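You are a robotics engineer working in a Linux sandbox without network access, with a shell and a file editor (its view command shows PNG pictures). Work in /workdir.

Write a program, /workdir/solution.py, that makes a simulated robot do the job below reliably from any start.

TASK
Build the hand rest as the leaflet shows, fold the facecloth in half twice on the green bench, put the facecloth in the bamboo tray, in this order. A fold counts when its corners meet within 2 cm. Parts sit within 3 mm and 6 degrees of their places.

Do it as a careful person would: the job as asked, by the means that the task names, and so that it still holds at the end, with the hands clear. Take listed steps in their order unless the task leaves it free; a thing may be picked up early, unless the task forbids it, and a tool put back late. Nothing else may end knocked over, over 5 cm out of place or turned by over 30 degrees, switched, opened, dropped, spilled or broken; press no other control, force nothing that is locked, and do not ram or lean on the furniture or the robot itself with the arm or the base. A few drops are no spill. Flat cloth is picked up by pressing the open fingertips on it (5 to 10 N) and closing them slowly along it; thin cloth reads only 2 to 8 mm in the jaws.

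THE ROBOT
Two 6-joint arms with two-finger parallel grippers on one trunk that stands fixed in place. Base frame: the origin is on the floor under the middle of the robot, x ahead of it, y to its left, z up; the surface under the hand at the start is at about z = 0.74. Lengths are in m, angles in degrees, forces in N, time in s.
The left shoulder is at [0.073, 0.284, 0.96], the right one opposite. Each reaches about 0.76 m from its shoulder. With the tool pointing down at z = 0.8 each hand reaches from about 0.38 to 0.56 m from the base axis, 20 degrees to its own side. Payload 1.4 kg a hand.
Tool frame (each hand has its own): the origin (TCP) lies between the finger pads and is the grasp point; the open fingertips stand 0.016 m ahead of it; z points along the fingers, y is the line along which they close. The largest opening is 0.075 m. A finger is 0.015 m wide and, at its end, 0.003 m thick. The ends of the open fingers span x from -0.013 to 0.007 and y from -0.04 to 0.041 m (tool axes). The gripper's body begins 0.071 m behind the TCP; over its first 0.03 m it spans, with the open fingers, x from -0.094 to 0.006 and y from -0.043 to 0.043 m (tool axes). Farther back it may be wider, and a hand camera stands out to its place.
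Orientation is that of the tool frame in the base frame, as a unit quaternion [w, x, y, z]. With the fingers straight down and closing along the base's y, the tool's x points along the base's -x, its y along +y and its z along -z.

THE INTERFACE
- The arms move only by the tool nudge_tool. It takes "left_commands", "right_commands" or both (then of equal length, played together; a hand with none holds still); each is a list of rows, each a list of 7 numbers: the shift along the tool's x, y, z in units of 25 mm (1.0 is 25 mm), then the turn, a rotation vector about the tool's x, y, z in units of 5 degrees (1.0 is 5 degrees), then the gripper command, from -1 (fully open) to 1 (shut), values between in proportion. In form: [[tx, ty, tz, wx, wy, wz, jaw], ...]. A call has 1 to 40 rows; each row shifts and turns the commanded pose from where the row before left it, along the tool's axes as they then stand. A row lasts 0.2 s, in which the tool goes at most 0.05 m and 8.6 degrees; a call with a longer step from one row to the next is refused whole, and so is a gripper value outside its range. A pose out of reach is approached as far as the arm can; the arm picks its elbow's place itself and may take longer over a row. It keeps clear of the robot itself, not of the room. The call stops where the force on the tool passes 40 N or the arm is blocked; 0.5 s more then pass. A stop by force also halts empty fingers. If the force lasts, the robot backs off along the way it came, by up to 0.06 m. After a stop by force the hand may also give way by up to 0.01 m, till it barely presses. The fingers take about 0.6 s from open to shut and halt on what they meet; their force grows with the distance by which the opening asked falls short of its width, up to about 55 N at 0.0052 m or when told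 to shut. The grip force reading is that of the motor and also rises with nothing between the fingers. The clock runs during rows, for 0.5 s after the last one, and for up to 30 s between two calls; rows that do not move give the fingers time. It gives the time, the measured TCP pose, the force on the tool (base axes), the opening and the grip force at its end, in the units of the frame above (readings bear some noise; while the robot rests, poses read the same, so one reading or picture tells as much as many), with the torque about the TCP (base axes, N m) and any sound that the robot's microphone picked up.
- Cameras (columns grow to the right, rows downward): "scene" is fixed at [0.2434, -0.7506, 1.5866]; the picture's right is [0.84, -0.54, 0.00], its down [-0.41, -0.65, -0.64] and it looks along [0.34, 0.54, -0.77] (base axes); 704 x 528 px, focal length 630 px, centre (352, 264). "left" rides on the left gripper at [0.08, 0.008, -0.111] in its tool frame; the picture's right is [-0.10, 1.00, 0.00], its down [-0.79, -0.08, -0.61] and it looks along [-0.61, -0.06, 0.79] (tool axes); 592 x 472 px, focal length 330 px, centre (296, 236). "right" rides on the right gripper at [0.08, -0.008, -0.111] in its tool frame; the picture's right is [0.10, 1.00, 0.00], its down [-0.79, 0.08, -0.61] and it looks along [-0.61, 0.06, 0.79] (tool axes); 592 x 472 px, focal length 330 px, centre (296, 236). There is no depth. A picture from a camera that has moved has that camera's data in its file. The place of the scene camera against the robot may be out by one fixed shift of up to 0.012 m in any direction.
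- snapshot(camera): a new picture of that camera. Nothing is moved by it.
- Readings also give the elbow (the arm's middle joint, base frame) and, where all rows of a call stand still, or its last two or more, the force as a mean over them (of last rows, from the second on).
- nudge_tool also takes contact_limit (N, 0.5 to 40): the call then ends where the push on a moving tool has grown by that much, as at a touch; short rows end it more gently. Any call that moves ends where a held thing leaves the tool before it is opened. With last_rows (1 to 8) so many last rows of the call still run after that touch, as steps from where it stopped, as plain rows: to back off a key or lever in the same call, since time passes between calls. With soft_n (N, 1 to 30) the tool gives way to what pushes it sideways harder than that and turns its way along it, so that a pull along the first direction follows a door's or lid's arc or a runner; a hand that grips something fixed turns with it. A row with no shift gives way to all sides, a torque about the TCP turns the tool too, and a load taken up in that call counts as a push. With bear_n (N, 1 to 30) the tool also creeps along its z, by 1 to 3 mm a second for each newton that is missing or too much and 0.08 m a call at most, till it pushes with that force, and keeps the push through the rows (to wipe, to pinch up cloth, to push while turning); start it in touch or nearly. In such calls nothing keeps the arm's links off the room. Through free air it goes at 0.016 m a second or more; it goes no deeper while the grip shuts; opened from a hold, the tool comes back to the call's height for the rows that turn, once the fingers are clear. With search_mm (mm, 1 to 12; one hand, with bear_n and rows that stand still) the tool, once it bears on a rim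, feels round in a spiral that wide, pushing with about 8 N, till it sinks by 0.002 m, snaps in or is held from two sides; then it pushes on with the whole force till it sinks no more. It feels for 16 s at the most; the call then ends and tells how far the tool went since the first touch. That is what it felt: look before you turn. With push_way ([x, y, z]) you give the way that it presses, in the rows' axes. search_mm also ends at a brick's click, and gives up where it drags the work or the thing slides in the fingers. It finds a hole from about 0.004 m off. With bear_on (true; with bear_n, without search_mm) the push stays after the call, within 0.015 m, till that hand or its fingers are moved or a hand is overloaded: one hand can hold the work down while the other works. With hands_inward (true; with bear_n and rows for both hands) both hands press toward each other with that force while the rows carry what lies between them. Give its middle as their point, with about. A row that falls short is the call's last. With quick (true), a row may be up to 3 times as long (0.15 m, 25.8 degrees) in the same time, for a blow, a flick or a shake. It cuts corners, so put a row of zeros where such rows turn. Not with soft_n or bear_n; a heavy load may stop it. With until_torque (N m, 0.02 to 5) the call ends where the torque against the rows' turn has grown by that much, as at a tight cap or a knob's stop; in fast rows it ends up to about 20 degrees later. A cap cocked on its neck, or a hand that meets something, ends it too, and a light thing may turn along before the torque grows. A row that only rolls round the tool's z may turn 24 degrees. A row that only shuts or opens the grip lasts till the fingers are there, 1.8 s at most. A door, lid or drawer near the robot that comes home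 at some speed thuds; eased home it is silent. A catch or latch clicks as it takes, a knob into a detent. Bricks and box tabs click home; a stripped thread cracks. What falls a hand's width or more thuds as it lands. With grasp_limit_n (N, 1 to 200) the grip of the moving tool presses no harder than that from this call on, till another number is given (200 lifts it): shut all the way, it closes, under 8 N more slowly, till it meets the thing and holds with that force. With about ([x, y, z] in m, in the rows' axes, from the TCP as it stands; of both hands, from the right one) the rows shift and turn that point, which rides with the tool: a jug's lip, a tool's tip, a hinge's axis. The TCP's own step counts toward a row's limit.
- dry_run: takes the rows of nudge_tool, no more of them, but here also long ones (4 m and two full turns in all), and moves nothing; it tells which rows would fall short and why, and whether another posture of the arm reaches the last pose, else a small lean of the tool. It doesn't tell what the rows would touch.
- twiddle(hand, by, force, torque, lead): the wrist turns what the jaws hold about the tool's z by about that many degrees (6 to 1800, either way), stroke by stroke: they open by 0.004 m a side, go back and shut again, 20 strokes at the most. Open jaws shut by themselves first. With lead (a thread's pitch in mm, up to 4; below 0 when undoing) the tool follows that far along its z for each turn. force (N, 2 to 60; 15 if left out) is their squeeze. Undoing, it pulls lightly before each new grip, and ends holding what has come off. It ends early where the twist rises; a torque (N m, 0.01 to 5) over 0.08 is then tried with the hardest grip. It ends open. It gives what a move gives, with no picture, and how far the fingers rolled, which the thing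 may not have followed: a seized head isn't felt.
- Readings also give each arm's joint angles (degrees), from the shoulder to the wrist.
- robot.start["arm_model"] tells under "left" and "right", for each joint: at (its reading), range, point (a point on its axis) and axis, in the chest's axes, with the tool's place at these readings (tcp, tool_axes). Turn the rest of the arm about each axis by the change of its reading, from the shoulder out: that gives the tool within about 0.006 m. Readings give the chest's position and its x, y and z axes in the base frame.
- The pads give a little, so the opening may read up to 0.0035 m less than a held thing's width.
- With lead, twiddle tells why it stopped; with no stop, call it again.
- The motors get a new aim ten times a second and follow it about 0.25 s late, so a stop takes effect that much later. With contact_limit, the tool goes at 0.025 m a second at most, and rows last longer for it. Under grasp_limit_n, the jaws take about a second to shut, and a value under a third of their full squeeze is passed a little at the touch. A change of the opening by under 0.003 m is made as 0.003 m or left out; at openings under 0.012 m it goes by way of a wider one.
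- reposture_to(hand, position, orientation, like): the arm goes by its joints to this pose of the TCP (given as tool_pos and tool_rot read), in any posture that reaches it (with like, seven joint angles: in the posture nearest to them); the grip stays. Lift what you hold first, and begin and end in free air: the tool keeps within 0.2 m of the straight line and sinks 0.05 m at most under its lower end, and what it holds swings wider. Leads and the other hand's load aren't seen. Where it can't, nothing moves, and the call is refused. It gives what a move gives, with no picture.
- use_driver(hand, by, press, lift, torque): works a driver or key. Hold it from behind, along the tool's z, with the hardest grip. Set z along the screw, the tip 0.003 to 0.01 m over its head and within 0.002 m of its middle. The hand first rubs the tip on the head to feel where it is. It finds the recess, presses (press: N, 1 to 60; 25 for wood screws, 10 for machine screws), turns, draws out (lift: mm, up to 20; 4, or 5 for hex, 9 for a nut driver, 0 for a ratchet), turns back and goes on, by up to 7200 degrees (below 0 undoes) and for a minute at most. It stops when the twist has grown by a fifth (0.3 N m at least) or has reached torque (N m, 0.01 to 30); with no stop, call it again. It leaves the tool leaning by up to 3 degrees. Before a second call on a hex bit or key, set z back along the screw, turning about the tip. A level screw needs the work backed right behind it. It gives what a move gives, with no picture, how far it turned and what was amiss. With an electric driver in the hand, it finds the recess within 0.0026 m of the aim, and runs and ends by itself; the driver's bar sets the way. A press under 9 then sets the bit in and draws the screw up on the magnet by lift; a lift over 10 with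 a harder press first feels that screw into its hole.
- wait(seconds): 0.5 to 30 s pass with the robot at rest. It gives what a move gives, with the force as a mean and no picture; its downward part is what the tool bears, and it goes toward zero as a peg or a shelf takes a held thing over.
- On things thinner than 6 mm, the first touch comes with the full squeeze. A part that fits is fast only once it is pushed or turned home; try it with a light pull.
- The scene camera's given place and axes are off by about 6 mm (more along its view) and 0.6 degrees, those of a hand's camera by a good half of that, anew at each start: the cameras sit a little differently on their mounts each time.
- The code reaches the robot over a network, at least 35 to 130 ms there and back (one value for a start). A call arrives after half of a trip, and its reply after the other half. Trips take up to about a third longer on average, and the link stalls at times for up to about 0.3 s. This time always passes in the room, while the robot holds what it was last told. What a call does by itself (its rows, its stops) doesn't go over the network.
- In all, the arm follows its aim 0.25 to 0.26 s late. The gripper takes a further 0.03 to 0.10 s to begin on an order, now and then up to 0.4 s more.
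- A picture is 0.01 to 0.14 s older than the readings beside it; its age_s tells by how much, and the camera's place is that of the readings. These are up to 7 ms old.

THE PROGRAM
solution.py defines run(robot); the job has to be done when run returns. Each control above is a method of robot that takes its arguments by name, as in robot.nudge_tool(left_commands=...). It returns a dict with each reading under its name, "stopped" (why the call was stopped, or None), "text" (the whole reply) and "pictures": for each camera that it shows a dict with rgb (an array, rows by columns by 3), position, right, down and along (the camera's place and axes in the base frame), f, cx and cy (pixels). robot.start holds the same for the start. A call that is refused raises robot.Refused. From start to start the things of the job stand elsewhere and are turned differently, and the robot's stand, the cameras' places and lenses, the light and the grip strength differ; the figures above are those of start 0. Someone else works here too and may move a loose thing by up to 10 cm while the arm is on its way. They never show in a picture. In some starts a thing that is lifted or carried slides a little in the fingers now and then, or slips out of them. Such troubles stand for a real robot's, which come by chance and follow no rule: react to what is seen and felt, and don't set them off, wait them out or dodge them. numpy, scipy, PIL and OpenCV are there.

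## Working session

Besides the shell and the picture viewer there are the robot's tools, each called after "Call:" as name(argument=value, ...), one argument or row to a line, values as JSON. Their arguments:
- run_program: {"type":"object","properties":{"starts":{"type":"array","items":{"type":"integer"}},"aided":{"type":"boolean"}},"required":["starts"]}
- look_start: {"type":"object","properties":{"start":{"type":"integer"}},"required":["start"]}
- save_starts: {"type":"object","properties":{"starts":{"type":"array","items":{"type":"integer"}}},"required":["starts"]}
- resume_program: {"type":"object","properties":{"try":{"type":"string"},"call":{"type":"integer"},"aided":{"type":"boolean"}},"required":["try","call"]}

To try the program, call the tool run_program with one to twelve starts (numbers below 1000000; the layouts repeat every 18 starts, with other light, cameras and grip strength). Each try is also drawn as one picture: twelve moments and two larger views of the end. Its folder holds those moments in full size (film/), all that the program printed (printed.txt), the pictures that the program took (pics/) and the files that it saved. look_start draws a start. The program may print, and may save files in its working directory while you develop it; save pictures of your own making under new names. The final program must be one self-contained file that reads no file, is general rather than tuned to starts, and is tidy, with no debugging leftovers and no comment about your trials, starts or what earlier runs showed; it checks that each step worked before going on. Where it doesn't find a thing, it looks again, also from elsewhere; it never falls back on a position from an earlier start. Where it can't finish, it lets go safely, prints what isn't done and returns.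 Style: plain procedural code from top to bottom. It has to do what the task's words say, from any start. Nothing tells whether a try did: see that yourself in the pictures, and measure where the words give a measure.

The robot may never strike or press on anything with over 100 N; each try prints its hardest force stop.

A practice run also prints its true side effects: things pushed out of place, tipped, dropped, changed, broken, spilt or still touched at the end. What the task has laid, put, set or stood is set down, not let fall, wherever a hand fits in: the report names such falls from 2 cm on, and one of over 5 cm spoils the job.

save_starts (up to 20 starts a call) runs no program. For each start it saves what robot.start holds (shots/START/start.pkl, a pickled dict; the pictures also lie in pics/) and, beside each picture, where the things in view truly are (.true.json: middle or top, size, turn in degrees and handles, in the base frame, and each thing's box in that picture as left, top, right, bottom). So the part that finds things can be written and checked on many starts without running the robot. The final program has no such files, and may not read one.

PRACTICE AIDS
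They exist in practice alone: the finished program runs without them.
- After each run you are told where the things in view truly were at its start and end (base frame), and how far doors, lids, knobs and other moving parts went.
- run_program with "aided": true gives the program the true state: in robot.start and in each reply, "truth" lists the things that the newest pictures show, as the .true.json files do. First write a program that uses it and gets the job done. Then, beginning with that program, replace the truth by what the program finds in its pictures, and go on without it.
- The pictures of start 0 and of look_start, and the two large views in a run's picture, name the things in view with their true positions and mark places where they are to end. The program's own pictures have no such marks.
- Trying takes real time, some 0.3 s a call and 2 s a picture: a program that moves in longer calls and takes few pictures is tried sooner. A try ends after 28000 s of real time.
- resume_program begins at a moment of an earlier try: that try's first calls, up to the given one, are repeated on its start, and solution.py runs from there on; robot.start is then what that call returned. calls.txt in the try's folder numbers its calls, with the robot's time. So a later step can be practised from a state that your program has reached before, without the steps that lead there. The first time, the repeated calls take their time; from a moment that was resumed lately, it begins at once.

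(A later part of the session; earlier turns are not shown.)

```bash
cd /workdir; cat src/i_handle.py | head -420
```

```text
# ---------------------------------------------------------------- handling the cloth

SIDE = 0.298
STIFFNESS = np.array([80.0, 80.0, 80.0, 10.0, 10.0, 10.0])
QUARTERS = np.array([[-1, -1, 0], [1, -1, 0], [1, 1, 0], [-1, 1, 0]]) / 2
INSET = 0.022
# For one, two and four layers: the fingers' opening, the inner one's depth beyond the usual, the tool's tilt,
# the share of the opening by which the hand goes inward while it closes, and the least opening that shows a hold.
GRIPS = {1: dict(width=0.04, deeper=0.0, tilt=3, draw=0.3, least=0.001),
         2: dict(width=0.046, deeper=0.006, tilt=12, draw=0.45, least=0.001),
         4: dict(width=0.06, deeper=0.016, tilt=17, draw=0.45, least=0.0055)}
SIDES = dict(left=(1, 3, 2), right=(-1, 0, 1))


def tips(T):
    return apply(T, [0, 0, TIP])


def leaning(hand, p, heading, pitch=0.0, roll=0.0):
    """The fingertips at p, the tool leaning outward as little as the arm needs."""
    outward = heading_of(p - S["arm"][hand]["base"])
    upright = down_pose(p, outward + np.clip(wrap(heading - outward), -105, 105), pitch, roll)[:3, :3]
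    best = (-np.inf, None)
    for lean in [*range(0, 61, 2), *range(-2, -21, -2)]:
        R = turn(way(outward - 90), lean) @ upright
        T = frame(R, p - TIP * R[:, 2])
        best = min(best, (slack(hand, T), T), key=lambda option: -option[0])
        if best[0] >= 6:
            break
    return best[1]


def bother(hand, p, *attitude):
    """Cost of having the fingertips at p: a tool that has to lean (at the bench it may not), little reach or little room left."""
    T = leaning(hand, p, *attitude) if p[2] > BENCH_Z else down_pose(p, *attitude) @ frame(np.eye(3), -TIP * UP)
    lean = np.degrees(np.linalg.norm(offset(T, down_pose(p, *attitude))[3:]))
    lacks = 0.035 - gap_to(apply(T, OPEN_GRIPPER), *rest_box()), 0.014 - room_for(shifted(T, 0.017 * UP), 0.046)
    return lean ** 2 / 30 + 10 * max(0, 6 + 2 * (p[2] <= BENCH_Z) - slack(hand, T)) + 3000 * np.maximum(lacks, 0).sum()


def strain(hand, points):
    """How awkward it is for a hand to have its fingertips at these places."""
    r, z = np.linalg.norm((np.asarray(points) - S["arm"][hand]["base"])[..., :2], axis=-1), np.asarray(points)[..., 2] - BENCH_Z
    lean = np.maximum(r - 0.47 + 2 * z * z, 0) * 215 * (1 - z)
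    return lean ** 2 / 30 + 3000 * np.maximum(0.26 - r, 0) + 3000 * np.maximum(0.23 - np.asarray(points)[..., 0], 0)


def beyond(points, T, size):
    """How far these places lie outside the footprint of a box."""
    return (np.abs(apply(inverse(T), points)[..., :2]) - np.array(size[:2]) / 2).max(-1)


def crowding(points):
    """Cost of cloth at these places (the last but one axis) for lying off the free bench or near other things."""
    at = cells(points)
    inside = sample(cv2.distanceTransform(S["free"], cv2.DIST_L2, 3) * MAP_STEP, at, nearest=True)
    lacks = [0.025 - inside, 0.035 - sample(S["distance"], at), 0.035 - beyond(points, tray(), TRAY_SIZE),
             0.08 - beyond(points, seat_pose(BRIDGE), SIZE["bridge"])]
    return 5000 * np.maximum(lacks, 0).max(-1).sum(0) + 60 * (inside == 0).sum(-1)


def squares():
    """Corners of many places for the spread cloth (near right, far right, far left, near left) and the cost of each."""
    xs, ys, yaws = (a.ravel() for a in np.meshgrid(np.arange(0.3, 0.56, 0.01), np.arange(-0.2, 0.5, 0.01), np.arange(-45, 11, 5)))
    turns = Rotation.from_rotvec(np.outer(np.radians(yaws), UP)).as_matrix()
    corners = np.einsum("nij,kj->nki", turns, SIDE * QUARTERS) + np.column_stack([xs, ys, 0 * xs + CLOTH_Z])[:, None]
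    cost = crowding(np.concatenate([corners + s * (np.roll(corners, 1, 1) - corners) for s in (0, 0.25, 0.5, 0.75)], 1))
    return corners, cost + strain("right", corners[:, :2]).sum(1) + strain("left", corners[:, 2:]).sum(1)


def plan_drag(F):
    """Cost and length of the best pull toward the robot for a strip that lies at F, so that its far end is within easy reach."""
    yaw, best = heading_of(F[:3, 0]), (np.inf, 0.0)
    for drag in np.arange(0, 0.151, 0.015):
        far = F @ frame(np.eye(3), [SIDE - drag, 0, 0])
        cost = 2500 * drag ** 2 + bother("right", apply(far, [-0.015, INSET, 0.016]), yaw + 90, 30)
        if cost < best[0]:
            cost += bother("right", apply(far, [0.02, INSET, 0.04]), yaw + 90, 30) + bother("right", far[:3, 3], yaw + 45, 0, 17)
            best = min(best, (cost + bother("left", apply(far, [-0.015, SIDE / 2 - INSET, 0.016]), yaw - 90, 30), drag))
    return best


def strip_place():
    """Where the once folded cloth is to lie, lengthwise ahead of the robot: the frame of its near right corner."""
    known = {}

    def place(x, y, yaw):
        return frame(turn(UP, 5 * yaw), [0.01 * x, 0.01 * y, CLOTH_Z])

    def cost(step):
        if step not in known:
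            F, yaw = place(*step), 5 * step[2]
            stops = [("left", (0.28, -0.011, 0.305), 0, 0, -20), ("left", (0.28, 0.01, 0.01), 0, 0, -20), ("left", (-0.002, 0.135, -0.005), -90, 30, 12),
                     ("right", (0.02, 0.195, 0.105), 0, 0, 30), ("right", (0.02, -0.01, 0.01), 0, 0, 30), ("right", (-0.002, 0.01, -0.005), 90, 30, -12)]
            known[step] = crowding(apply(F, [(a, b, 0) for a in np.linspace(0, SIDE, 5) for b in (0, 0.2)])) + 0.05 * (yaw - 10) ** 2
            gap = apart({hand: leaning(hand, apply(F, [a, 0.15, 0.15]), yaw, 0, roll) for hand, a, roll in (("left", 0.28, -20), ("right", 0.02, 30))})
            known[step] += 4000 * max(0, 0.018 - gap) + plan_drag(F)[0] + sum(bother(hand, apply(F, p), yaw + turned, *tilts) for hand, p, turned, *tilts in stops)
        return known[step]
    best = min([(x, y, 1) for x in (29, 34) for y in (-2, 4, 10, 16)], key=cost)
    for _ in range(20):
        best = min([best] + [tuple(best + sign * np.array(d)) for sign in (1, -1) for d in ((1, 0, 0), (0, 1, 0), (0, 0, 1), (1, 1, 0), (0, 1, -1))], key=cost)
    log('strip', best, round(cost(best)), 'drag', np.round(plan_drag(place(*best)), 3))  #dev
    return place(*best)


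def four_corners(cloth):
    """The outline's outermost points along the two crossed lines on which it is longest, counterclockwise."""
    reach = cloth["outline"] @ np.array([way(heading) for heading in range(0, 360, 2)]).T
    first = reach.max(0).reshape(4, -1).sum(0).argmax()
    return cloth["outline"][reach.argmax(0)[first::45]]


def room_for(T, width):
    """How far the gripper at T keeps from the bench and all that stands on it."""
    at = apply(T, gripper_points(width))
    return min(clearance(at, obstacles()), (sample(S["distance"], cells(at)) + 0.2 * (at[:, 2] - BENCH_Z)).min() - 0.025)


def plan_pinch(hand, corner, inward, swing, leeway=10, grip=GRIPS[1], beside=None, toward=None):
    """Cost and pose of the best way to set one fingertip on the cloth's corner and the other, lower one outside it on the bench.
    swing: degrees between the way inward and that of the closing; beside: the other hand's pose; toward: a side for the tool to face."""
    spot = corner + (0.026 + 0.005 * abs(swing) / 45) * inward + grip["deeper"] * way(heading_of(inward) + swing)
    tilt, plans = np.radians(grip["tilt"]), []
    for off in (d for d in range(-leeway, leeway + 1, 10) if abs(swing + d) < 56):
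        closing = heading_of(inward) + swing + off
        p = np.array([*spot[:2], BENCH_Z]) + grip["width"] / 2 * (np.sin(tilt) * UP - np.cos(tilt) * way(closing))
        for heading in (closing + 90, closing - 90):
            for pitch in range(-25, 41, 5) if toward is None or way(heading) @ toward > 0 else ():
                R = turn(way(closing - 90), grip["tilt"]) @ down_pose(p, heading, pitch)[:3, :3]
                T = frame(R, p - TIP * R[:, 2])
                reach = min(slack(hand, T), slack(hand, shifted(T, 0.06 * UP)) + 3)
                plans.append((off * off / 60 + abs(pitch) + 15 * max(0, 8 - reach) + 0.03 * abs(joints(hand, T)[0][5]), T))
    best = (np.inf, None)
    for cost, T in sorted(plans, key=lambda plan: plan[0]):
        if cost < best[0]:
            room = room_for(shifted(T, 0.017 * UP), grip["width"] + 0.01)
            if beside is not None:
                room = min(room, *[apart({hand: shifted(T, lift * UP), other(hand): beside}) + 0.002 for lift in (0, 0.03, 0.07)])
            best = min(best, (cost + 1e4 * max(0, 0.012 - room), T), key=lambda plan: plan[0])
    return best


def apart(poses):
    """The gap between the two arms."""
    clouds = []
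    for hand, T in poses.items():
        links, axes = joint_axes(hand, T)
        parts = ((apply(T, gripper_points(0.045)), 0.01), (walk(links[2:5], 0.03)[0], 0.05), (walk(links[1:3], 0.03)[0], 0.07),
                 (links[4] - np.outer([0.025, 0.05], axes[4]), 0.06))
        clouds.append(np.vstack([np.column_stack([points, np.full(len(points), radius)]) for points, radius in parts]))
    a, b = clouds
    return (np.linalg.norm(a[:, None, :3] - b[:, :3], axis=2) - a[:, None, 3] - b[:, 3]).min()


def hover(hand, T):
    """Go above a pinch and look."""
    above = leaning(hand, tips(T) + 0.07 * UP, heading_of(-T[:3, 0]))
    travel(hand, shifted(T, 0.07 * UP) if slack(hand, shifted(T, 0.07 * UP)) > 0 else above, width=MAX_OPENING, speed=0.25)
    return look(hand)


def outermost(view, p, inward, reach=0.05):
    """The cloth's outermost point near p in this picture; None if the cloth does not end there."""
    cloth = cloth_in(chart(view))
    if not cloth:
        return None
    off = cloth["outline"] - p
    best = cloth["outline"][(off @ inward + 0.25 * np.linalg.norm(off, axis=1) + 9 * (np.linalg.norm(off, axis=1) > reach)).argmin()]
    return best if np.linalg.norm(best - p) < reach - 0.005 else None


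def pressing(hand, force):
    """The command under which the soft arm presses this much harder with its fingertips, without sliding."""
    points, axes = joint_axes(hand, pose(hand))
    torques = (np.cross(tips(pose(hand)) - points, -force * UP) * axes).sum(1)
    return bent(hand, S["aim"][hand], torques / STIFFNESS)


def push(hand):
    return S["now"][hand + "_contact_force"][2]


def pinch(hand, T, inward, grip, force):
    """Press the open fingertips on the cloth, close them slowly and lift a little; True if the cloth is held.
    Meanwhile the hand goes inward and sinks, so that the outer finger slides along the bench."""
    closing, width = T[:3, 1] * np.sign(T[:3, 1] @ inward), grip["width"]
    slide = width * (grip["draw"] * closing * [1, 1, 0] - 0.3 * closing[2] * UP)
    S["jaw"][hand] = width
    for height in (0.025, 0.012, 0.010):
        if height > 0.01 or np.linalg.norm((tips(here(hand)) - tips(T))[:2]) > 0.002:
            correct(hand, shifted(T, height * UP))
    if np.linalg.norm(tips(here(hand)) - tips(T)) > 0.03:
        return False
    free = push(hand)
    for step in ((tips(here(hand)) - tips(T))[2] + 0.002, 0.005, 0.005, 0.006, 0.006, 0.006):
        before = pose(hand)[2, 3]
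        move(hand, shifted(S["aim"][hand], -step * UP), speed=0.04)
        if push(hand) > max(free, 0) + 1.5 and before - pose(hand)[2, 3] < step - 0.0025:
            break
    light, touched, lacking = S["aim"][hand], pose(hand), force - push(hand)
    move(hand, pressing(hand, lacking if lacking < -3 else max(lacking, 1.5)), speed=0.04)
    stages = np.linspace(0, 1, 8)[1:]
    play({hand: [shifted(S["aim"][hand], s * slide) for s in stages]}, {hand: width * (1 - stages)})
    set_jaws(hand, 0.0)
    log('  shut', hand, mm(tips(here(hand)) - tips(T)), S['now'][hand + '_contact_force'], opening(hand))  #dev
    if opening(hand) < 0.003 and grip["tilt"] < 7:
        feel_bench(hand, BENCH_Z + 0.001)
    eased = shifted(light, pose(hand)[:3, 3] - touched[:3, 3])
    move(hand, eased, shifted(eased, 0.01 * UP), speed=0.05)
    return opening(hand) > grip["least"]


def holds_cloth(hand):
    return opening(hand) > 0.001


def glide(legs, speed, widths=None):
    """Move the hands through their commanded poses, pushed aside or up wherever a gripper would come near the hand rest."""
    paths, (B, size) = route(legs, speed), rest_box()
    for hand, path in paths.items():
        clouds = [apply(true_pose(hand, T), gripper_points(0.05)) for T in path]
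        tip = apply(inverse(B), tips(path[np.argmin([gap_to(cloud, B, size) for cloud in clouds])]))
        aside = B[:3, :3] @ unit((tip - np.clip(tip, -np.array(size) / 2, np.array(size) / 2)) * [1, 1, 0])
        needs, away = min((([next((d for d in np.arange(0, 0.15, 0.003) if gap_to(cloud + d * v, B, size) > 0.014), 0.15) for cloud in clouds], v)
                           for v in (aside, UP)), key=lambda option: max(option[0]))
        if max(needs): log('  STEERED', hand, mm([max(needs), needs[-1]]), away.round(1))  #dev
        rows = np.arange(len(path))
        shifts = np.minimum((needs - 0.008 * np.abs(rows - rows[:, None])).max(1), 0.008 * (rows + 1))
        paths[hand] = [shifted(T, d * away) for T, d in zip(path, shifts)]
    return play(paths, widths and {hand: np.linspace(*widths[hand], len(path)) for hand, path in paths.items()})


def let_go(hands, onward=(0, 0, 0), sweep_by=0.015, width=0.04):
    """Open the fingers and lift them off the cloth; onward: the way in which the held edge is to fall."""
    if not hands:
        return
    aims = {hand: true_pose(hand, S["aim"][hand]) for hand in hands}
    aside = {hand: T[:3, 1] * np.sign(T[:3, 1] @ onward) for hand, T in aims.items()}

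    def moved(hand, more=0.0):
        shift = width / 2 * aside[hand] * [1, 1, np.sign(aside[hand][2])] + more
        return reading_for(hand, within_reach(hand, shifted(aims[hand], shift)))
    glide({hand: [moved(hand)] for hand in hands}, 0.04, {hand: np.maximum([0.012, width], S["jaw"][hand]) for hand in hands})
    cshow('opened')  #dev
    glide({hand: [moved(hand, sweep_by * np.array(onward) + z * UP) for z in (0.02, 0.065)] for hand in hands}, 0.07)
    for hand in hands:
        rise(hand, aims[hand][2, 3] + 0.04 - here(hand)[2, 3])


def carry(paths, speed=0.1):
    """Take the fingertips of each hand through its places, each with the tool's attitude; True if all went well."""
    reply = glide({hand: [reading_for(hand, leaning(hand, *stop)) for stop in path] for hand, path in paths.items()}, speed)
    arrived = all(np.linalg.norm(tips(here(hand)) - path[-1][0]) < 0.04 for hand, path in paths.items())
    return arrived and not reply["stopped"] and all(map(holds_cloth, paths))


def set_down(hands):
    """Lower what is held to the bench where the hands are, and let it go."""
    for _ in range(2):
        places = {hand: tips(here(hand)) for hand in hands}
        if any(holds_cloth(hand) and p[2] > CLOTH_Z + 0.03 for hand, p in places.items()):
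            carry({hand: [([max(p[0], 0.26), p[1], CLOTH_Z + 0.02], facing(hand))] for hand, p in places.items()})
    let_go(hands)


def facing(hand):
    """The heading of a hand's tool, were it stood upright."""
    R = here(hand)[:3, :3]
    return heading_of(-Rotation.align_vectors([-UP], [R[:, 2]])[0].as_matrix() @ R[:, 0])


def target_for(corners):
    """The square to spread the cloth on, as a place for each of its corners."""
    places, cost = S["squares"]
    options = [(cost + 1500 * ((places - np.roll(corners, -k, 0)) ** 2).sum((1, 2)), k) for k in range(4)]
    total, k = min(options, key=lambda option: option[0].min())
    log('target', places[total.argmin()].mean(0)[:2], 'cost', round(cost[total.argmin()]), 'of', round(cost.min()))  #dev
    return np.roll(places[total.argmin()], k, 0)


def seize(hand, corner, inward, swings, leeway=10, grip=GRIPS[1], **options):
    """Find a corner of the cloth from above and pinch it, trying each swing in turn.
    Gives where this hand saw the corner, or None if it holds nothing."""
    for swing, (force, steeper) in zip(swings, ((7, 0), (9, 3), (9, -2))):
        tried = dict(grip, tilt=grip["tilt"] + steeper)
        cost, T = plan_pinch(hand, corner, inward, swing, leeway, tried, **options)
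        seen = outermost(hover(hand, T), corner, inward) if cost < 200 else corner
        log('  seize', hand, round(cost), None if seen is None else mm(seen - corner)[:2])  #dev
        if seen is None:
            break
        T, corner = shifted(T, seen - corner), seen
        gap = apart({hand: T, other(hand): here(other(hand))})
        if cost >= 200 or min(room_for(shifted(T, 0.017 * UP), grip["width"]), gap) < 0.008 or slack(hand, T) < 3:
            cost, T = plan_pinch(hand, corner, inward, swing, leeway, tried, **options)
            log('  replanned', round(cost))  #dev
        if cost < 130:
            if pinch(hand, T, way(heading_of(inward) + swing), tried, force):
                return seen
            let_go([hand], -inward, 0.0)
    return None


def pull(hand, corner, inward, goal):
    """Pinch the cloth at a corner and draw that along the bench to goal."""
    park(other(hand))
    log('pull', hand, corner[:2], '->', goal[:2])  #dev
    seen = seize(hand, corner, inward, (0, 30, -30), 40)
    if seen is not None:
        start, end = tips(here(hand)), goal + seen - corner + 0.016 * inward + 0.012 * UP
        carry({hand: [(start + (end - start) * [s, s, 1], facing(hand)) for s in (0.1, 0.4, 0.7, 1.0)]})
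        let_go([hand])


def axes_of(corners):
    """The directions ahead and to the left along the sides of a four-cornered piece."""
    ahead, left = corners[1] + corners[2] - corners[0] - corners[3], corners[2] + corners[3] - corners[0] - corners[1]
    ahead = unit(unit(ahead) + np.cross(unit(left), UP))
    return ahead, np.cross(UP, ahead)


def in_order(corners, ahead=-20):
    """The corners as near right, far right, far left and near left."""
    return max((np.roll(corners, k, 0) for k in range(4)), key=lambda c: axes_of(c)[0] @ way(ahead))


def plan_pair(corners):
    """Cost of pinching the two near corners from the front, and the right hand's pose for it."""
    ahead, left = axes_of(corners)
    guess = leaning("right", corners[0] + INSET * left, heading_of(left), 20)
    first, T = plan_pinch("left", corners[3], unit(ahead - left), 45, beside=guess, toward=left)
    second, T = plan_pinch("right", corners[0], unit(ahead + left), -45, beside=T)
    log('pair', round(first), round(second), 'yaw', round(heading_of(ahead)))  #dev
    return first + second, T


def seize_pair(corners, swings, **options):
    """Pinch both near corners; gives where each hand saw its own, or None with both hands empty."""
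    ahead, left = axes_of(corners)
    seen, beside = {}, plan_pair(corners)[1]
    park("right")
    for hand, (side, near, _) in SIDES.items():
        seen[hand] = seize(hand, corners[near], unit(ahead - side * left), side * np.array(swings), beside=beside, **options)
        beside = here(hand)
        if seen[hand] is None:
            let_go(list(seen)[:-1], -ahead, 0.0)
            return None
    return seen


def hang_and_lay(corners, square):
    """Lift the cloth by its near corners till it hangs free, and lay it out on the square."""
    seen = seize_pair(corners, (45, 0, -45))
    if not seen:
        return
    ahead, left = axes_of(square)
    width = min(np.linalg.norm(corners[0] - corners[3]) + 0.01, SIDE) - 2 * INSET - 0.004
    rise, lay = {}, {}
    for hand, (side, near, _) in SIDES.items():
        start, heading = tips(here(hand)), facing(hand)
        middle = square.mean(0) + side * width / 2 * left + (seen[hand] - corners[near]) * [0.5, 0.5, 0]
        turned = wrap(heading_of(left * np.sign(here(hand)[:3, 1] @ (ahead - side * left))) + 180 - heading)
        pitch = -10 * side * np.sign(way(heading + turned) @ left)
        top = middle - 0.185 * ahead + 0.305 * UP
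        rise[hand] = [(start + (top - start) * [s ** 2, s ** 2, s], heading + s * turned, pitch) for s in np.linspace(0, 1, 7)[1:]]
        lay[hand] = [(middle + s * ahead + z * UP, heading + turned, pitch)
                     for s, z in ((-0.165, 0.265), (-0.11, 0.225), (-0.04, 0.165), (0.03, 0.105), (0.09, 0.045), (0.135, 0.008))]
        log('  turn', hand, round(heading), round(turned))  #dev
    if carry(rise, 0.12) or any(map(holds_cloth, HANDS)) and tips(here("left"))[2] > CLOTH_Z + 0.15:
        if carry(lay, 0.1):
            return let_go(HANDS, ahead)
    set_down(HANDS)


def is_flat(cloth, corners):
    sides = np.linalg.norm(corners - np.roll(corners, 1, 0), axis=1)
    diagonals = np.linalg.norm(corners[:2] - corners[2:], axis=1) / np.sqrt(2)
    size = np.sqrt(cloth["area"])
    log('shape', (sides * 1000).round(), (diagonals * 1000).round(), 'area', round(size * 1000))  #dev
    return size > SIDE - 0.014 and sides.min() > size - 0.018 and diagonals.min() > size - 0.014


def spread_out(cloth):
    """One step toward a flat cloth; gives the place where it then lies, or None if it is ready to be folded."""
    corners = in_order(four_corners(cloth))
    flat, handy = is_flat(cloth, corners), plan_pair(corners)[0] < 80
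    if handy and flat and strain("right", corners[1]) + strain("left", corners[2]) < 50:
        return None
    S["pulls"] += 1
    if handy and np.linalg.norm(corners[0] - corners[3]) > min(0.21, 0.27 - 0.02 * S["pulls"]):
        S["pulls"] = 0
        square = S["squares"][0][S["squares"][1].argmin()]
        hang_and_lay(corners, square)
        return square.mean(0)
    goals = target_for(corners)
    outward = np.array([unit(p - corners.mean(0)) for p in corners])
    need = (((goals - corners) * outward).sum(1) + 0.5 * np.linalg.norm(goals - corners, axis=1)) * [1, 0.3, 0.3, 1]
    k = need.argmax()
    pull(min(HANDS, key=lambda hand: strain(hand, [corners[k], goals[k]]).sum() + 100 * (hand != nearest_hand(cloth["middle"]))),
         corners[k], -outward[k], goals[k])
    return (cloth["middle"] + goals.mean(0)) / 2


def find_marks(marks, reach):
    """Let each hand look for the corner that it is to meet; gives those that were seen."""
    seen = {hand: outermost(look(hand), corner, inward, reach) for hand, (corner, inward) in marks.items()}
    log('  marks', [(None if p is None else mm(p - marks[hand][0])[:2].tolist(), opening(hand)) for hand, p in seen.items()])  #dev
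    return {hand: p for hand, p in seen.items() if p is not None}


def land(ends, attitudes, onward):
    """Bring the fingertips down to their ends and let the held edge fall onward."""
    for back, z in ((0.035, 0.028), (0.008, 0.01)):
        if not carry({hand: [(end - back * onward + z * UP, *attitudes[hand])] for hand, end in ends.items()}, 0.07):
            return set_down(HANDS)
        snap('right', 'landing'); snap('left', 'landing')  #dev
    for _ in range(2):
        glide({hand: [shifted(S["aim"][hand], end - tips(here(hand)))] for hand, end in ends.items()}, 0.04)
    log('  miss', [(mm(ends[hand] - tips(here(hand))).tolist(), opening(hand)) for hand in ends])  #dev
```

```bash
cd /workdir; sed -n 420,500p src/i_handle.py; cat src/j_stow.py; cat src/h_cloth.py; cat src/z_dev.py
```

```text
    log('  miss', [(mm(ends[hand] - tips(here(hand))).tolist(), opening(hand)) for hand in ends])  #dev
    cshow('over'); snap('right', 'landing')  #dev
    let_go(HANDS, onward)


def first_fold(cloth, F):
    """Hang the cloth by its near corners, swing it a quarter round, lay half of it out to the left and fold the rest back.
    F: the frame of the corner where the right hand is to end."""
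    corners = in_order(four_corners(cloth))
    ahead, left, yaw = F[:3, 0], F[:3, 1], heading_of(F[:3, 0])
    if not seize_pair(corners, (45, 45, 35), toward=axes_of(corners)[1]):
        return
    cshow('pinched')  #dev
    starts, rolls = {hand: tips(here(hand)) for hand in HANDS}, dict(left=-20, right=30)
    line, width = heading_of(starts["left"] - starts["right"]), np.linalg.norm(starts["left"] - starts["right"])
    along = dict(left=(SIDE + width) / 2, right=(SIDE - width) / 2)
    top = apply(F, [along["right"], -0.011, 0.305])
    swing = {hand: [] for hand in HANDS}
    for s, t in [(0.02, 0), (0.1, 0), (0.25, 0), (0.6, 0), (0.9, 0), (1, 0.2), (1, 0.4), (1, 0.6), (1, 0.8), (1, 1)]:
        p, heading = starts["right"] + (top - starts["right"]) * [t, t, s], line + t * wrap(yaw - line)
        for hand in HANDS:
            swing[hand].append((p + width * way(heading) * (hand == "left"), heading + (1 - t) * wrap(facing(hand) - line), 0, t * rolls[hand]))
    attitudes = {hand: (yaw, 0, rolls[hand]) for hand in HANDS}
    lay = {hand: [(apply(F, [along[hand], b, z]), *attitudes[hand]) for b, z in
                  ((0.009, 0.265), (0.064, 0.225), (0.134, 0.165), (0.195, 0.105), (0.15, 0.078), (0.095, 0.05))] for hand in HANDS}
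    if not carry(swing, 0.12):
        return set_down(HANDS)
    cshow('hang')  #dev
    if not carry(lay, 0.09):
        return set_down(HANDS)
    cshow('laid')  #dev
    seen = find_marks(dict(left=(apply(F, [SIDE, 0, 0]), unit(left - ahead)), right=(F[:3, 3], unit(left + ahead))), 0.07)
    if len(seen) < 2:
        return set_down(HANDS)
    grips = dict(left=(-0.009, 0.012, 0.009), right=(0.021, 0.007, 0.009))
    land({hand: seen[hand] + F[:3, :3] @ grips[hand] for hand in HANDS}, attitudes, -left)


def box_of(cloth):
    """The corners of the least rectangle round the cloth, in order."""
    box = cv2.boxPoints(cv2.minAreaRect(cloth["outline"][:, :2].astype(np.float32))).astype(float)
    box = np.column_stack([box, np.full(4, CLOTH_Z)])
    return in_order(box if np.cross(box[1] - box[0], box[2] - box[1])[2] > 0 else box[::-1], 5)


def second_fold(cloth):
    """Pinch both layers at the two near corners of the strip, draw it nearer and take them over onto the far ones."""
    corners = box_of(cloth)
    ahead, left = axes_of(corners)
    drag = plan_drag(frame(turn(UP, heading_of(ahead)), corners[0]))[1]
    park("left")
    beside, attitudes = leaning("left", corners[3] + INSET * (ahead - left), heading_of(-left), 30), {}
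    for hand in ("right", "left"):
        side, near, _ = SIDES[hand]
        if seize(hand, corners[near], unit(ahead - side * left), [side * 45] * 2, 0, GRIPS[2], beside=beside, toward=-side * left) is None:
            return let_go(list(attitudes), -ahead, 0.0)
        beside = here(hand)
        attitudes[hand] = heading_of(-side * left), np.degrees(np.arcsin(-side * beside[:3, 2] @ left))
    cshow('pinched')  #dev
    starts = {hand: tips(here(hand)) * [1, 1, 0] + CLOTH_Z * UP for hand in HANDS}
    length = (corners[1] - starts["right"]) @ ahead - drag
    lift = [(0, 0.04 + 0.3 * drag), (0, 0.055 + drag)] if drag else [(0.01, 0.025), (0.05, 0.06)]
    arc = lift + [(max(length - 0.17, 0), 0.07 + 0.4 * drag), (length - 0.125, 0.065), (length - 0.085, 0.04)]
    log('  drag', drag, length, [round(a[1]) for a in attitudes.values()])  #dev
    if not carry({hand: [(starts[hand] + s * ahead + z * UP, *attitudes[hand]) for s, z in arc] for hand in HANDS}, 0.08):
        return set_down(HANDS)
    cshow('laid')  #dev
    seen = find_marks({hand: (corners[far] - drag * ahead, -unit(ahead + side * left)) for hand, (side, _, far) in SIDES.items()}, 0.07)
    if "right" not in seen:
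        return set_down(HANDS)
    end = seen["right"] + 0.016 * UP - 0.014 * ahead + 0.016 * left
    skew = np.clip((seen.get("left", seen["right"]) - seen["right"]) @ ahead, -0.015, 0.015)
    land(dict(right=end, left=end + left * ((starts["left"] - starts["right"]) @ left) + skew * ahead), attitudes, ahead)


# ---------------------------------------------------------------- the folded cloth into the tray

STOW_PATH = ((-0.125, 0.24), (-0.125, 0.2), (-0.1, 0.165), (-0.06, 0.13), (-0.015, 0.09), (0.035, 0.048), (0.07, 0.018))


def well():
    return tray() @ frame(np.eye(3), [*WELL_MIDDLE, WELL_FLOOR])


def plan_stow(hand, behind):
    """The diagonal of the well along which the hanging cloth is best laid, and the stops on the way.
    behind: degrees from the tool's heading to where the cloth lay."""
    plans = []
    for diagonal in S.get("diagonals") or range(45, 360, 90):
        onward = way(heading_of(well()[:3, 0]) + diagonal)
        heading = heading_of(-onward) - behind
        for tip in (0, 12, 24):
            stops = [(well()[:3, 3] + s * onward + z * UP, heading, 0, -np.sign(behind) * tip) for s, z in STOW_PATH]
            poses = [leaning(hand, *stop) for stop in stops[1::2] + stops[-1:]]
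            flaps = np.array([p + s * np.cross(UP, onward) - 0.07 * UP for p, *_ in stops[:4] for s in (-0.09, -0.05, 0.05, 0.09)])
            cost = 0.3 * tip + 1500 * max(0, 0.015 - gap_to(flaps, *rest_box()))
            cost += 15 * max(0, 5 - min(slack(hand, T) for T in poses)) + np.degrees(np.arccos(min(1, -poses[-1][2, 2]))) / 2
            cost += 3 * max(0, *[abs(wrap(heading - heading_of(stop[0] - S["arm"][hand]["base"]))) - 105 for stop in stops])
            poses.append(shifted(poses[-1], 0.02 * onward))
            cost += 3000 * max(0, 0.018 - min(gap_to(apply(T, gripper_points(0.05)), *rest_box()) for T in poses))
            plans.append((cost, onward, stops))
    log('  stow', [round(p[0]) for p in plans])  #dev
    return min(plans, key=lambda plan: plan[0])[1:]


def stow(hand, cloth):
    """Pinch all four layers where the cloth's corners meet, lift it, take it over and lay it out in the well."""
    corners = box_of(cloth)
    ahead, left = axes_of(corners)
    inward = unit(left - ahead)
    if seize(hand, corners[1], inward, (0, 0), 30, GRIPS[4]) is None:
        return
    cshow('pinched'); snap('right', 'held')  #dev
    onward, stops = plan_stow(hand, wrap(heading_of(inward) - facing(hand)))
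    start, end, base = tips(here(hand)), stops[0][0], S["arm"][hand]["base"]
    top = start + 0.06 * inward
    top = top - max(0, np.linalg.norm((top - base)[:2]) - 0.48) * unit((top - base) * [1, 1, 0]) + 0.225 * UP
    over_rest = beyond(np.linspace(top, end, 20), *rest_box()).min() < 0.07
    twists = wrap(facing(hand) - heading_of(top - base)), wrap(stops[0][1] - heading_of(end - base))
    path = [(start + (top - start) * s, facing(hand)) for s in (0.25, 0.5, 0.75, 1.0)]
    for s in np.linspace(0, 1, 7):
        p = top + s * (end - top)
        p[2] = BENCH_Z + 0.32 if over_rest else p[2]
        path.append((p, heading_of(p - base) + twists[0] + s * (twists[1] - twists[0]), 0, s * stops[0][3]))
    carry({hand: path}, 0.1)
    log('  lifted', opening(hand), over_rest); cshow('hang')  #dev
    carry({hand: stops}, 0.07)
    log('  laid', opening(hand), mm(tips(here(hand)) - stops[-1][0])); cshow('laid'); snap('right', 'held')  #dev
    let_go([hand], onward, *S.get('release', (0.0, 0.05)))


# ---------------------------------------------------------------- seeing the cloth and the free bench

CLOTH_Z = BENCH_Z + 0.004
MAP_LOW, MAP_HIGH, MAP_STEP = np.array([-0.05, -0.55]), np.array([0.95, 0.95]), 0.0025
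UNSEEN, OTHER, GREEN, PINK = range(4)


def colours(view):
    """Each pixel's class: the bench's green, the cloth's pink or something else."""
    red, yellow, _ = np.moveaxis(tints(view["smooth"]), -1, 0)
    green = (red < -0.05) & (yellow - red > 0.21)
    pink = (red > 0.14) & (red - 1.6 * yellow > 0.14)
    classes = np.select([pink, green], [PINK, GREEN], OTHER).astype(np.uint8)
    paint_boxes(classes, view, part_boxes(), OTHER)
    return classes * view["free"]


def chart(view, z=CLOTH_Z):
    """The picture's classes laid out on the bench."""
    _, pixels, seen = top_view(view, z, MAP_LOW, MAP_HIGH, MAP_STEP)
    return sample(colours(view), pixels, nearest=True) * seen


def cells(points):
    """The chart's column and row for places on the bench."""
    return ((np.asarray(points)[..., :2] - MAP_LOW) / MAP_STEP)[..., ::-1]


def places(columns_rows, z=CLOTH_Z):
    xy = MAP_LOW + MAP_STEP * np.asarray(columns_rows, float)[..., ::-1]
    return np.concatenate([xy, np.full_like(xy[..., :1], z)], -1)


def disc(radius):
    return cv2.getStructuringElement(cv2.MORPH_ELLIPSE, (2 * int(round(radius / MAP_STEP)) + 1,) * 2)


def cloth_in(classes):
    """The cloth in a chart: its cells, outline, area and middle, and the places where it runs out of sight."""
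    pink = cv2.morphologyEx((classes == PINK).astype(np.uint8), cv2.MORPH_CLOSE, disc(0.0025))
    contours = cv2.findContours(pink, cv2.RETR_EXTERNAL, cv2.CHAIN_APPROX_NONE)[0]
    contour = max(contours, key=cv2.contourArea, default=None)
    if contour is None or cv2.contourArea(contour) * MAP_STEP ** 2 < 0.003:
        return None
    mask = cv2.drawContours(np.zeros_like(pink), [contour], 0, 1, -1)
    outline = places(contour[:, 0])
    hidden = sample(cv2.dilate((classes == UNSEEN).astype(np.uint8), disc(0.005)), contour[:, 0], nearest=True) > 0
    return dict(mask=mask, outline=outline, area=mask.sum() * MAP_STEP ** 2, hidden=outline[hidden],
                middle=places(np.argwhere(mask).mean(0)[::-1]))


def lookout(hand, target, avoid=None):
    """A high pose from which the camera sees the bench round target as steeply and as freely as may be."""
    base, options = S["arm"][hand]["base"], []
    for swing in range(-90, 91, 30):
        for pitch in range(-30, 31, 10):
            for roll in range(-30, 31, 10):
                R = down_pose([0, 0, 0], heading_of(target - base) + swing, pitch, roll)
                ray = apply(R @ S["mount"][hand], unit([0, -0.27, 1])) - (R @ S["mount"][hand])[:3, 3]
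                for distance in (0.55, 0.48):
                    T = shifted(R, target - distance * ray - (R @ S["mount"][hand])[:3, 3])
                    cost = np.degrees(np.arccos(-ray[2])) + 150 * (0.55 - distance) + 0.05 * abs(swing)
                    cost += 20 * max(0, 6 - slack(hand, T)) + 500 * max(0, 0.2 - T[0, 3])
                    if avoid is not None:
                        cost += max(0, 60 - np.degrees(np.linalg.norm(offset(avoid, T)[3:])))
                    options.append((cost, T))
    return min(options, key=lambda option: option[0])[1]


def meet_tray(hand):
    """Calibrate the second hand on the tray, as far as it gets a good view of it."""
    for T in (vantage(hand, tray()[:3, 3], 0.40), lookout(hand, tray()[:3, 3]), vantage(hand, tray()[:3, 3], 0.46, 25)):
        travel(hand, T, width=MAX_OPENING, speed=0.25)
        view = look(hand)
        fit = see_tray(view, part_boxes(), need=0.8, tries=80)
        log('meet', hand, round(fit['share'], 2), fit['count'])  #dev
        note_bench(chart(view))
        if fit["good"]:
            return note_bamboo(view)


def nearest_hand(p):
    return min(HANDS, key=lambda hand: np.linalg.norm(p - S["arm"][hand]["base"]))


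def survey(target=None):
    """Look from above, and elsewhere if need be, till the whole cloth is seen; gives the cloth."""
    spots = [np.array([x, y, CLOTH_Z]) for x, y in ((0.45, 0.2), (0.3, 0.55), (0.45, -0.15), (0.6, 0.45), (0.3, -0.5))]
    classes, T, cloth, hand = None, None, None, None
    for _ in range(7):
        if target is None:
            guess = cloth_in(chart(view_of(S["robot"].snapshot(camera="scene")["pictures"]["scene"]))) if len(spots) == 5 else None
            spots = [guess["middle"]] * bool(guess) + spots if guess else spots
            target, classes = spots.pop(0), None
        if classes is None and (hand is None or hand != nearest_hand(target)):
            hand = nearest_hand(target)
            park(other(hand))
        T = lookout(hand, target, T)
        travel(hand, T, width=MAX_OPENING, speed=0.25)
        view = look(hand)
        see_tray(view, part_boxes(), need=0.8)
        new = chart(view)
        note_bench(new)
        cloth = cloth_in(new)
        classes = new if classes is None or (cloth and not len(cloth["hidden"])) else np.where(classes == UNSEEN, new, classes)
        cloth = cloth_in(classes)
        log('  survey', hand, cloth and (round(float(cloth['area']), 4), len(cloth['hidden']), cloth['middle'][:2]))  #dev
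        if cloth and len(cloth["hidden"]) < 4:
            break
        target = cloth and (cloth["middle"] + cloth["hidden"].mean(0)) / 2
    if not cloth:
        raise Unfinished("the facecloth was not found")
    S["cloth"] = cloth
    return cloth


def note_bench(classes):
    """Add a chart to what is known of the bench, and find what stands on it besides the tray."""
    S["bench"] = np.maximum(S["bench"], np.minimum(classes, GREEN))
    free = cv2.morphologyEx((S["bench"] == GREEN).astype(np.uint8), cv2.MORPH_CLOSE, disc(0.008))
    S["free"] = cv2.morphologyEx(free, cv2.MORPH_OPEN, disc(0.012))
    rest = np.zeros_like(free)
    if S["free"].any():
        cv2.fillConvexPoly(rest, cv2.convexHull(cv2.findNonZero(S["free"])), 1)
    S["free"] = cv2.morphologyEx(S["free"] | rest & (S["bench"] == UNSEEN), cv2.MORPH_CLOSE, disc(0.008))
    corners = apply(tray(), ring(np.add(TRAY_SIZE[:2], 0.09), 0.02, 0)[0])
    cv2.fillConvexPoly(rest, np.round(cells(corners)).astype(np.int32), 0)
    rest[:int(cells([0.3, 0])[1])] = 0
    rest = cv2.morphologyEx(rest * (S["bench"] == OTHER) * (1 - free), cv2.MORPH_OPEN, disc(0.015))
    S["distance"] = cv2.distanceTransform(1 - rest, cv2.DIST_L2, 3) * MAP_STEP


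def corners_of(cloth, arm=0.03):
    """The outline's corners in turn: place, inward direction, angle and index on the outline."""
    outline = walk(np.vstack([cloth["outline"], cloth["outline"][:1]]), 0.002)[0]
    outline = ndimage.gaussian_filter1d(outline, 1.0, axis=0, mode="wrap")
    if np.cross(outline, np.roll(outline, -1, 0))[:, 2].sum() < 0:
        outline = outline[::-1]
    n = int(arm / 0.002)
    ahead, back = np.roll(outline, -n, 0) - outline, np.roll(outline, n, 0) - outline
    angles = np.degrees(np.arctan2(np.cross(ahead, back)[:, 2], (ahead * back).sum(1))) % 360
    peaks = np.flatnonzero((angles == ndimage.minimum_filter1d(angles, 2 * n, mode="wrap")) & (angles < 150))
    return outline, [dict(p=outline[k], inward=unit(unit(ahead[k]) + unit(back[k])), angle=angles[k], index=k) for k in peaks]


def sharp_corner(view, p):
    """The square corner of the cloth near p in this picture, where its two straight edges meet; None if there is none."""
    cloth = cloth_in(chart(view))
    if not cloth:
        return None
    outline, corners = corners_of(cloth)
    seen = np.linalg.norm(outline[:, None] - np.vstack([cloth["hidden"], [9, 9, 9]]), axis=2).min(1) > 0.004
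    for corner in sorted(corners, key=lambda c: np.linalg.norm(c["p"] - p)):
        lines = []
        for sign in (1, -1):
            k = (corner["index"] + sign * np.arange(5, 35)) % len(outline)
            arc = outline[k[np.cumprod(seen[k]) > 0]]
            if len(arc) >= 8:
                along = np.linalg.svd(arc - arc.mean(0))[2][0]
                lines.append((arc.mean(0), along * np.sign(along @ (arc[-1] - arc[0]))))
        if len(lines) == 2 and abs(lines[0][1] @ lines[1][1]) < 0.6 and np.linalg.norm(corner["p"] - p) < 0.05:
            (a, u), (b, v) = lines
            s = np.linalg.solve(np.column_stack([u, -v])[:2], (b - a)[:2])[0]
            return dict(corner, p=a + s * u, inward=unit(u + v))
    return None


# ---------------------------------------------------------------- dev only
import pickle, time, os
np.set_printoptions(precision=4, suppress=True, linewidth=200)
NAME = {'leg': 'brass leg', 'bridge': 'walnut bridge', 'cushion': 'wrist cushion'}

def truth(name, key='centre'):
    return [t for t in S.get('truth') or [] if t['name'] == NAME.get(name, name) and key in t]

def tframe(t): return frame(turn(UP, t['yaw']), t['centre'])

def log(*a):
    with open('log.txt', 'a') as f: print(f"[{S['now']['t']:6.1f}]", *a, file=f)

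def slim(r): return {k: v for k, v in r.items() if k not in ('pictures', 'truth', 'arm_model')}

class Spy:
    def __init__(self, robot):
        self.r = robot; self.Refused = robot.Refused; self.start = robot.start; self.n = 0
        if 'arm_model' not in self.start:
            self.start = dict(self.start, arm_model=pickle.load(open('/workdir/shots/0/start.pkl', 'rb'))['arm_model'])
    def snapshot(self, camera):
        r = self.r.snapshot(camera=camera); self.n += 1
        if 'truth' in r: S['truth'] = r['truth']
        import inspect as _inspect
        tag = S.pop('tag', None) or [f.function for f in _inspect.stack(0)[1:] if f.function not in ('look', 'snap', '<listcomp>', '<dictcomp>')][0]
        keep = {k: S[k] for k in S if k not in ('robot', 'now', 'truth', 'arm', 'views')}
        p = dict(r['pictures'][camera]); p['rgb'] = np.asarray(p['rgb'], np.uint8)
        pickle.dump(dict(pic=p, cam=camera, tag=tag, truth=r.get('truth'), now=slim(S['now']), S=keep), open(f'snap_{self.n:03d}_{camera}_{tag}.pkl', 'wb'))
        return r
    def __getattr__(self, name):
        def call(**kw):
            r = getattr(self.r, name)(**kw)
            with open('calls.pkl', 'ab') as f: pickle.dump(dict(name=name, kw=kw, reply=slim(r), aim=dict(S['aim'])), f)
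            return r
        return call

def snap(cam, tag=''):
    S['tag'] = tag
    return S['robot'].snapshot(camera=cam)['pictures'][cam]

def dev_begin(robot):
    spy = Spy(robot); begin(spy); S['truth'] = robot.start.get('truth')

def show(tag, hand):
    r = S['now']
    D = inverse(S['aim'][hand]) @ pose(hand)
    log(f"{tag:10s} {hand[0]} p={here(hand)[:3,3] if 'x' in S else pose(hand)[:3,3]} err={((pose(hand)[:3,3]-S['aim'][hand][:3,3])*1000).round(1)} rot={np.degrees(rotvec(D[:3,:3])).round(1)} F={r[hand+'_contact_force']} open={r[hand+'_opening']} ff={r[hand+'_finger_force']} stop={r['stopped']}")

def mm(x): return (np.array(x) * [1000, 1000, 1000, 57.3, 57.3, 57.3][:len(x)]).round(1)

def in_tray(kind):
    t = truth('bamboo tray')
    if not t: return []
    T = tframe(t[0])
    return [(mm(apply(inverse(T), p['centre'])).tolist(), round(wrap(p['yaw'] - t[0]['yaw'], 180)), p.get('tilt')) for p in truth(kind)]

def off_truth(kind, T):
    t = truth('bamboo tray')
    if not t or not truth(kind): return ''
    mine = apply(inverse(tray()), T[:3, 3])
    return 'err ' + str(mm(min((mine - apply(inverse(tframe(t[0])), p['centre']) for p in truth(kind)), key=np.linalg.norm)))

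def cloth():
    t = truth('facecloth')
    return t[0] if t else None

def cshow(tag, cam='scene'):
    if not S.get('truth'): return
    snap(cam, tag); c = cloth()
    if c:
        C = np.array(c['own_corners'])
        log('TRUTH', tag, 'open', c.get('lies_open'), 'top', c.get('top_z'), (C * 1000).round().astype(int).tolist(), 'sides', (np.linalg.norm(C - np.roll(C, -1, 0), axis=1) * 1000).round().astype(int).tolist(), {k: v for k, v in c.items() if k not in ('name', 'box', 'corners', 'centre', 'top_z', 'own_corners', 'lies_open')} or '')
    return c

def prepare(robot):
    dev_begin(robot); start_filter(S['robot'].start)
    S.update(loose=[], built={}, bamboo={}, bench=0, cloth=None)
    view = find_tray(S['robot'].start); note_parts(view); first = view['hand']
    note_bench(chart(view))
    park(first)
    meet_tray(other(first))
    return first

def log_cut(reply):
    import re
    why = re.findall(r'\(row \d+: ([^)]*)\)', reply['text'])[:1] or str(reply['stopped'])[:90]
    if 'force on the tool changed' not in str(why) and S.get('cut') != str(why)[:25] + str(int(reply['t'] / 8)):
        S['cut'] = str(why)[:25] + str(int(reply['t'] / 8)); log('  cut short:', why)

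def revive(robot, folder, t=None):
    import glob
    dev_begin(robot)
    rs = [pickle.load(open(f, 'rb')) for f in sorted(glob.glob('/workdir/runs/' + folder + '/snap_*'))]
    r = [r for r in rs if r['now']['t'] <= S['now']['t'] + 0.3][-1]
    S.update(r['S']); S['truth'] = r['truth']

def vlog(*a):
    if S.get('verbose'): log(*a)

def next_params():
    L = open('/workdir/exp/queue.txt').read().splitlines()
    open('/workdir/exp/queue.txt', 'w').write('\n'.join(L[1:]))
    P = eval('dict(' + L[0] + ')'); revive(P.pop('robot', None) or S['pending'], P['src']); log('PARAMS', L[0])
    return P

def box_log(c):
    log('BOX', mm(np.linalg.norm(box_of(c) - np.roll(box_of(c), 1, 0), axis=1)[:2]), round(c['area'], 4))
```

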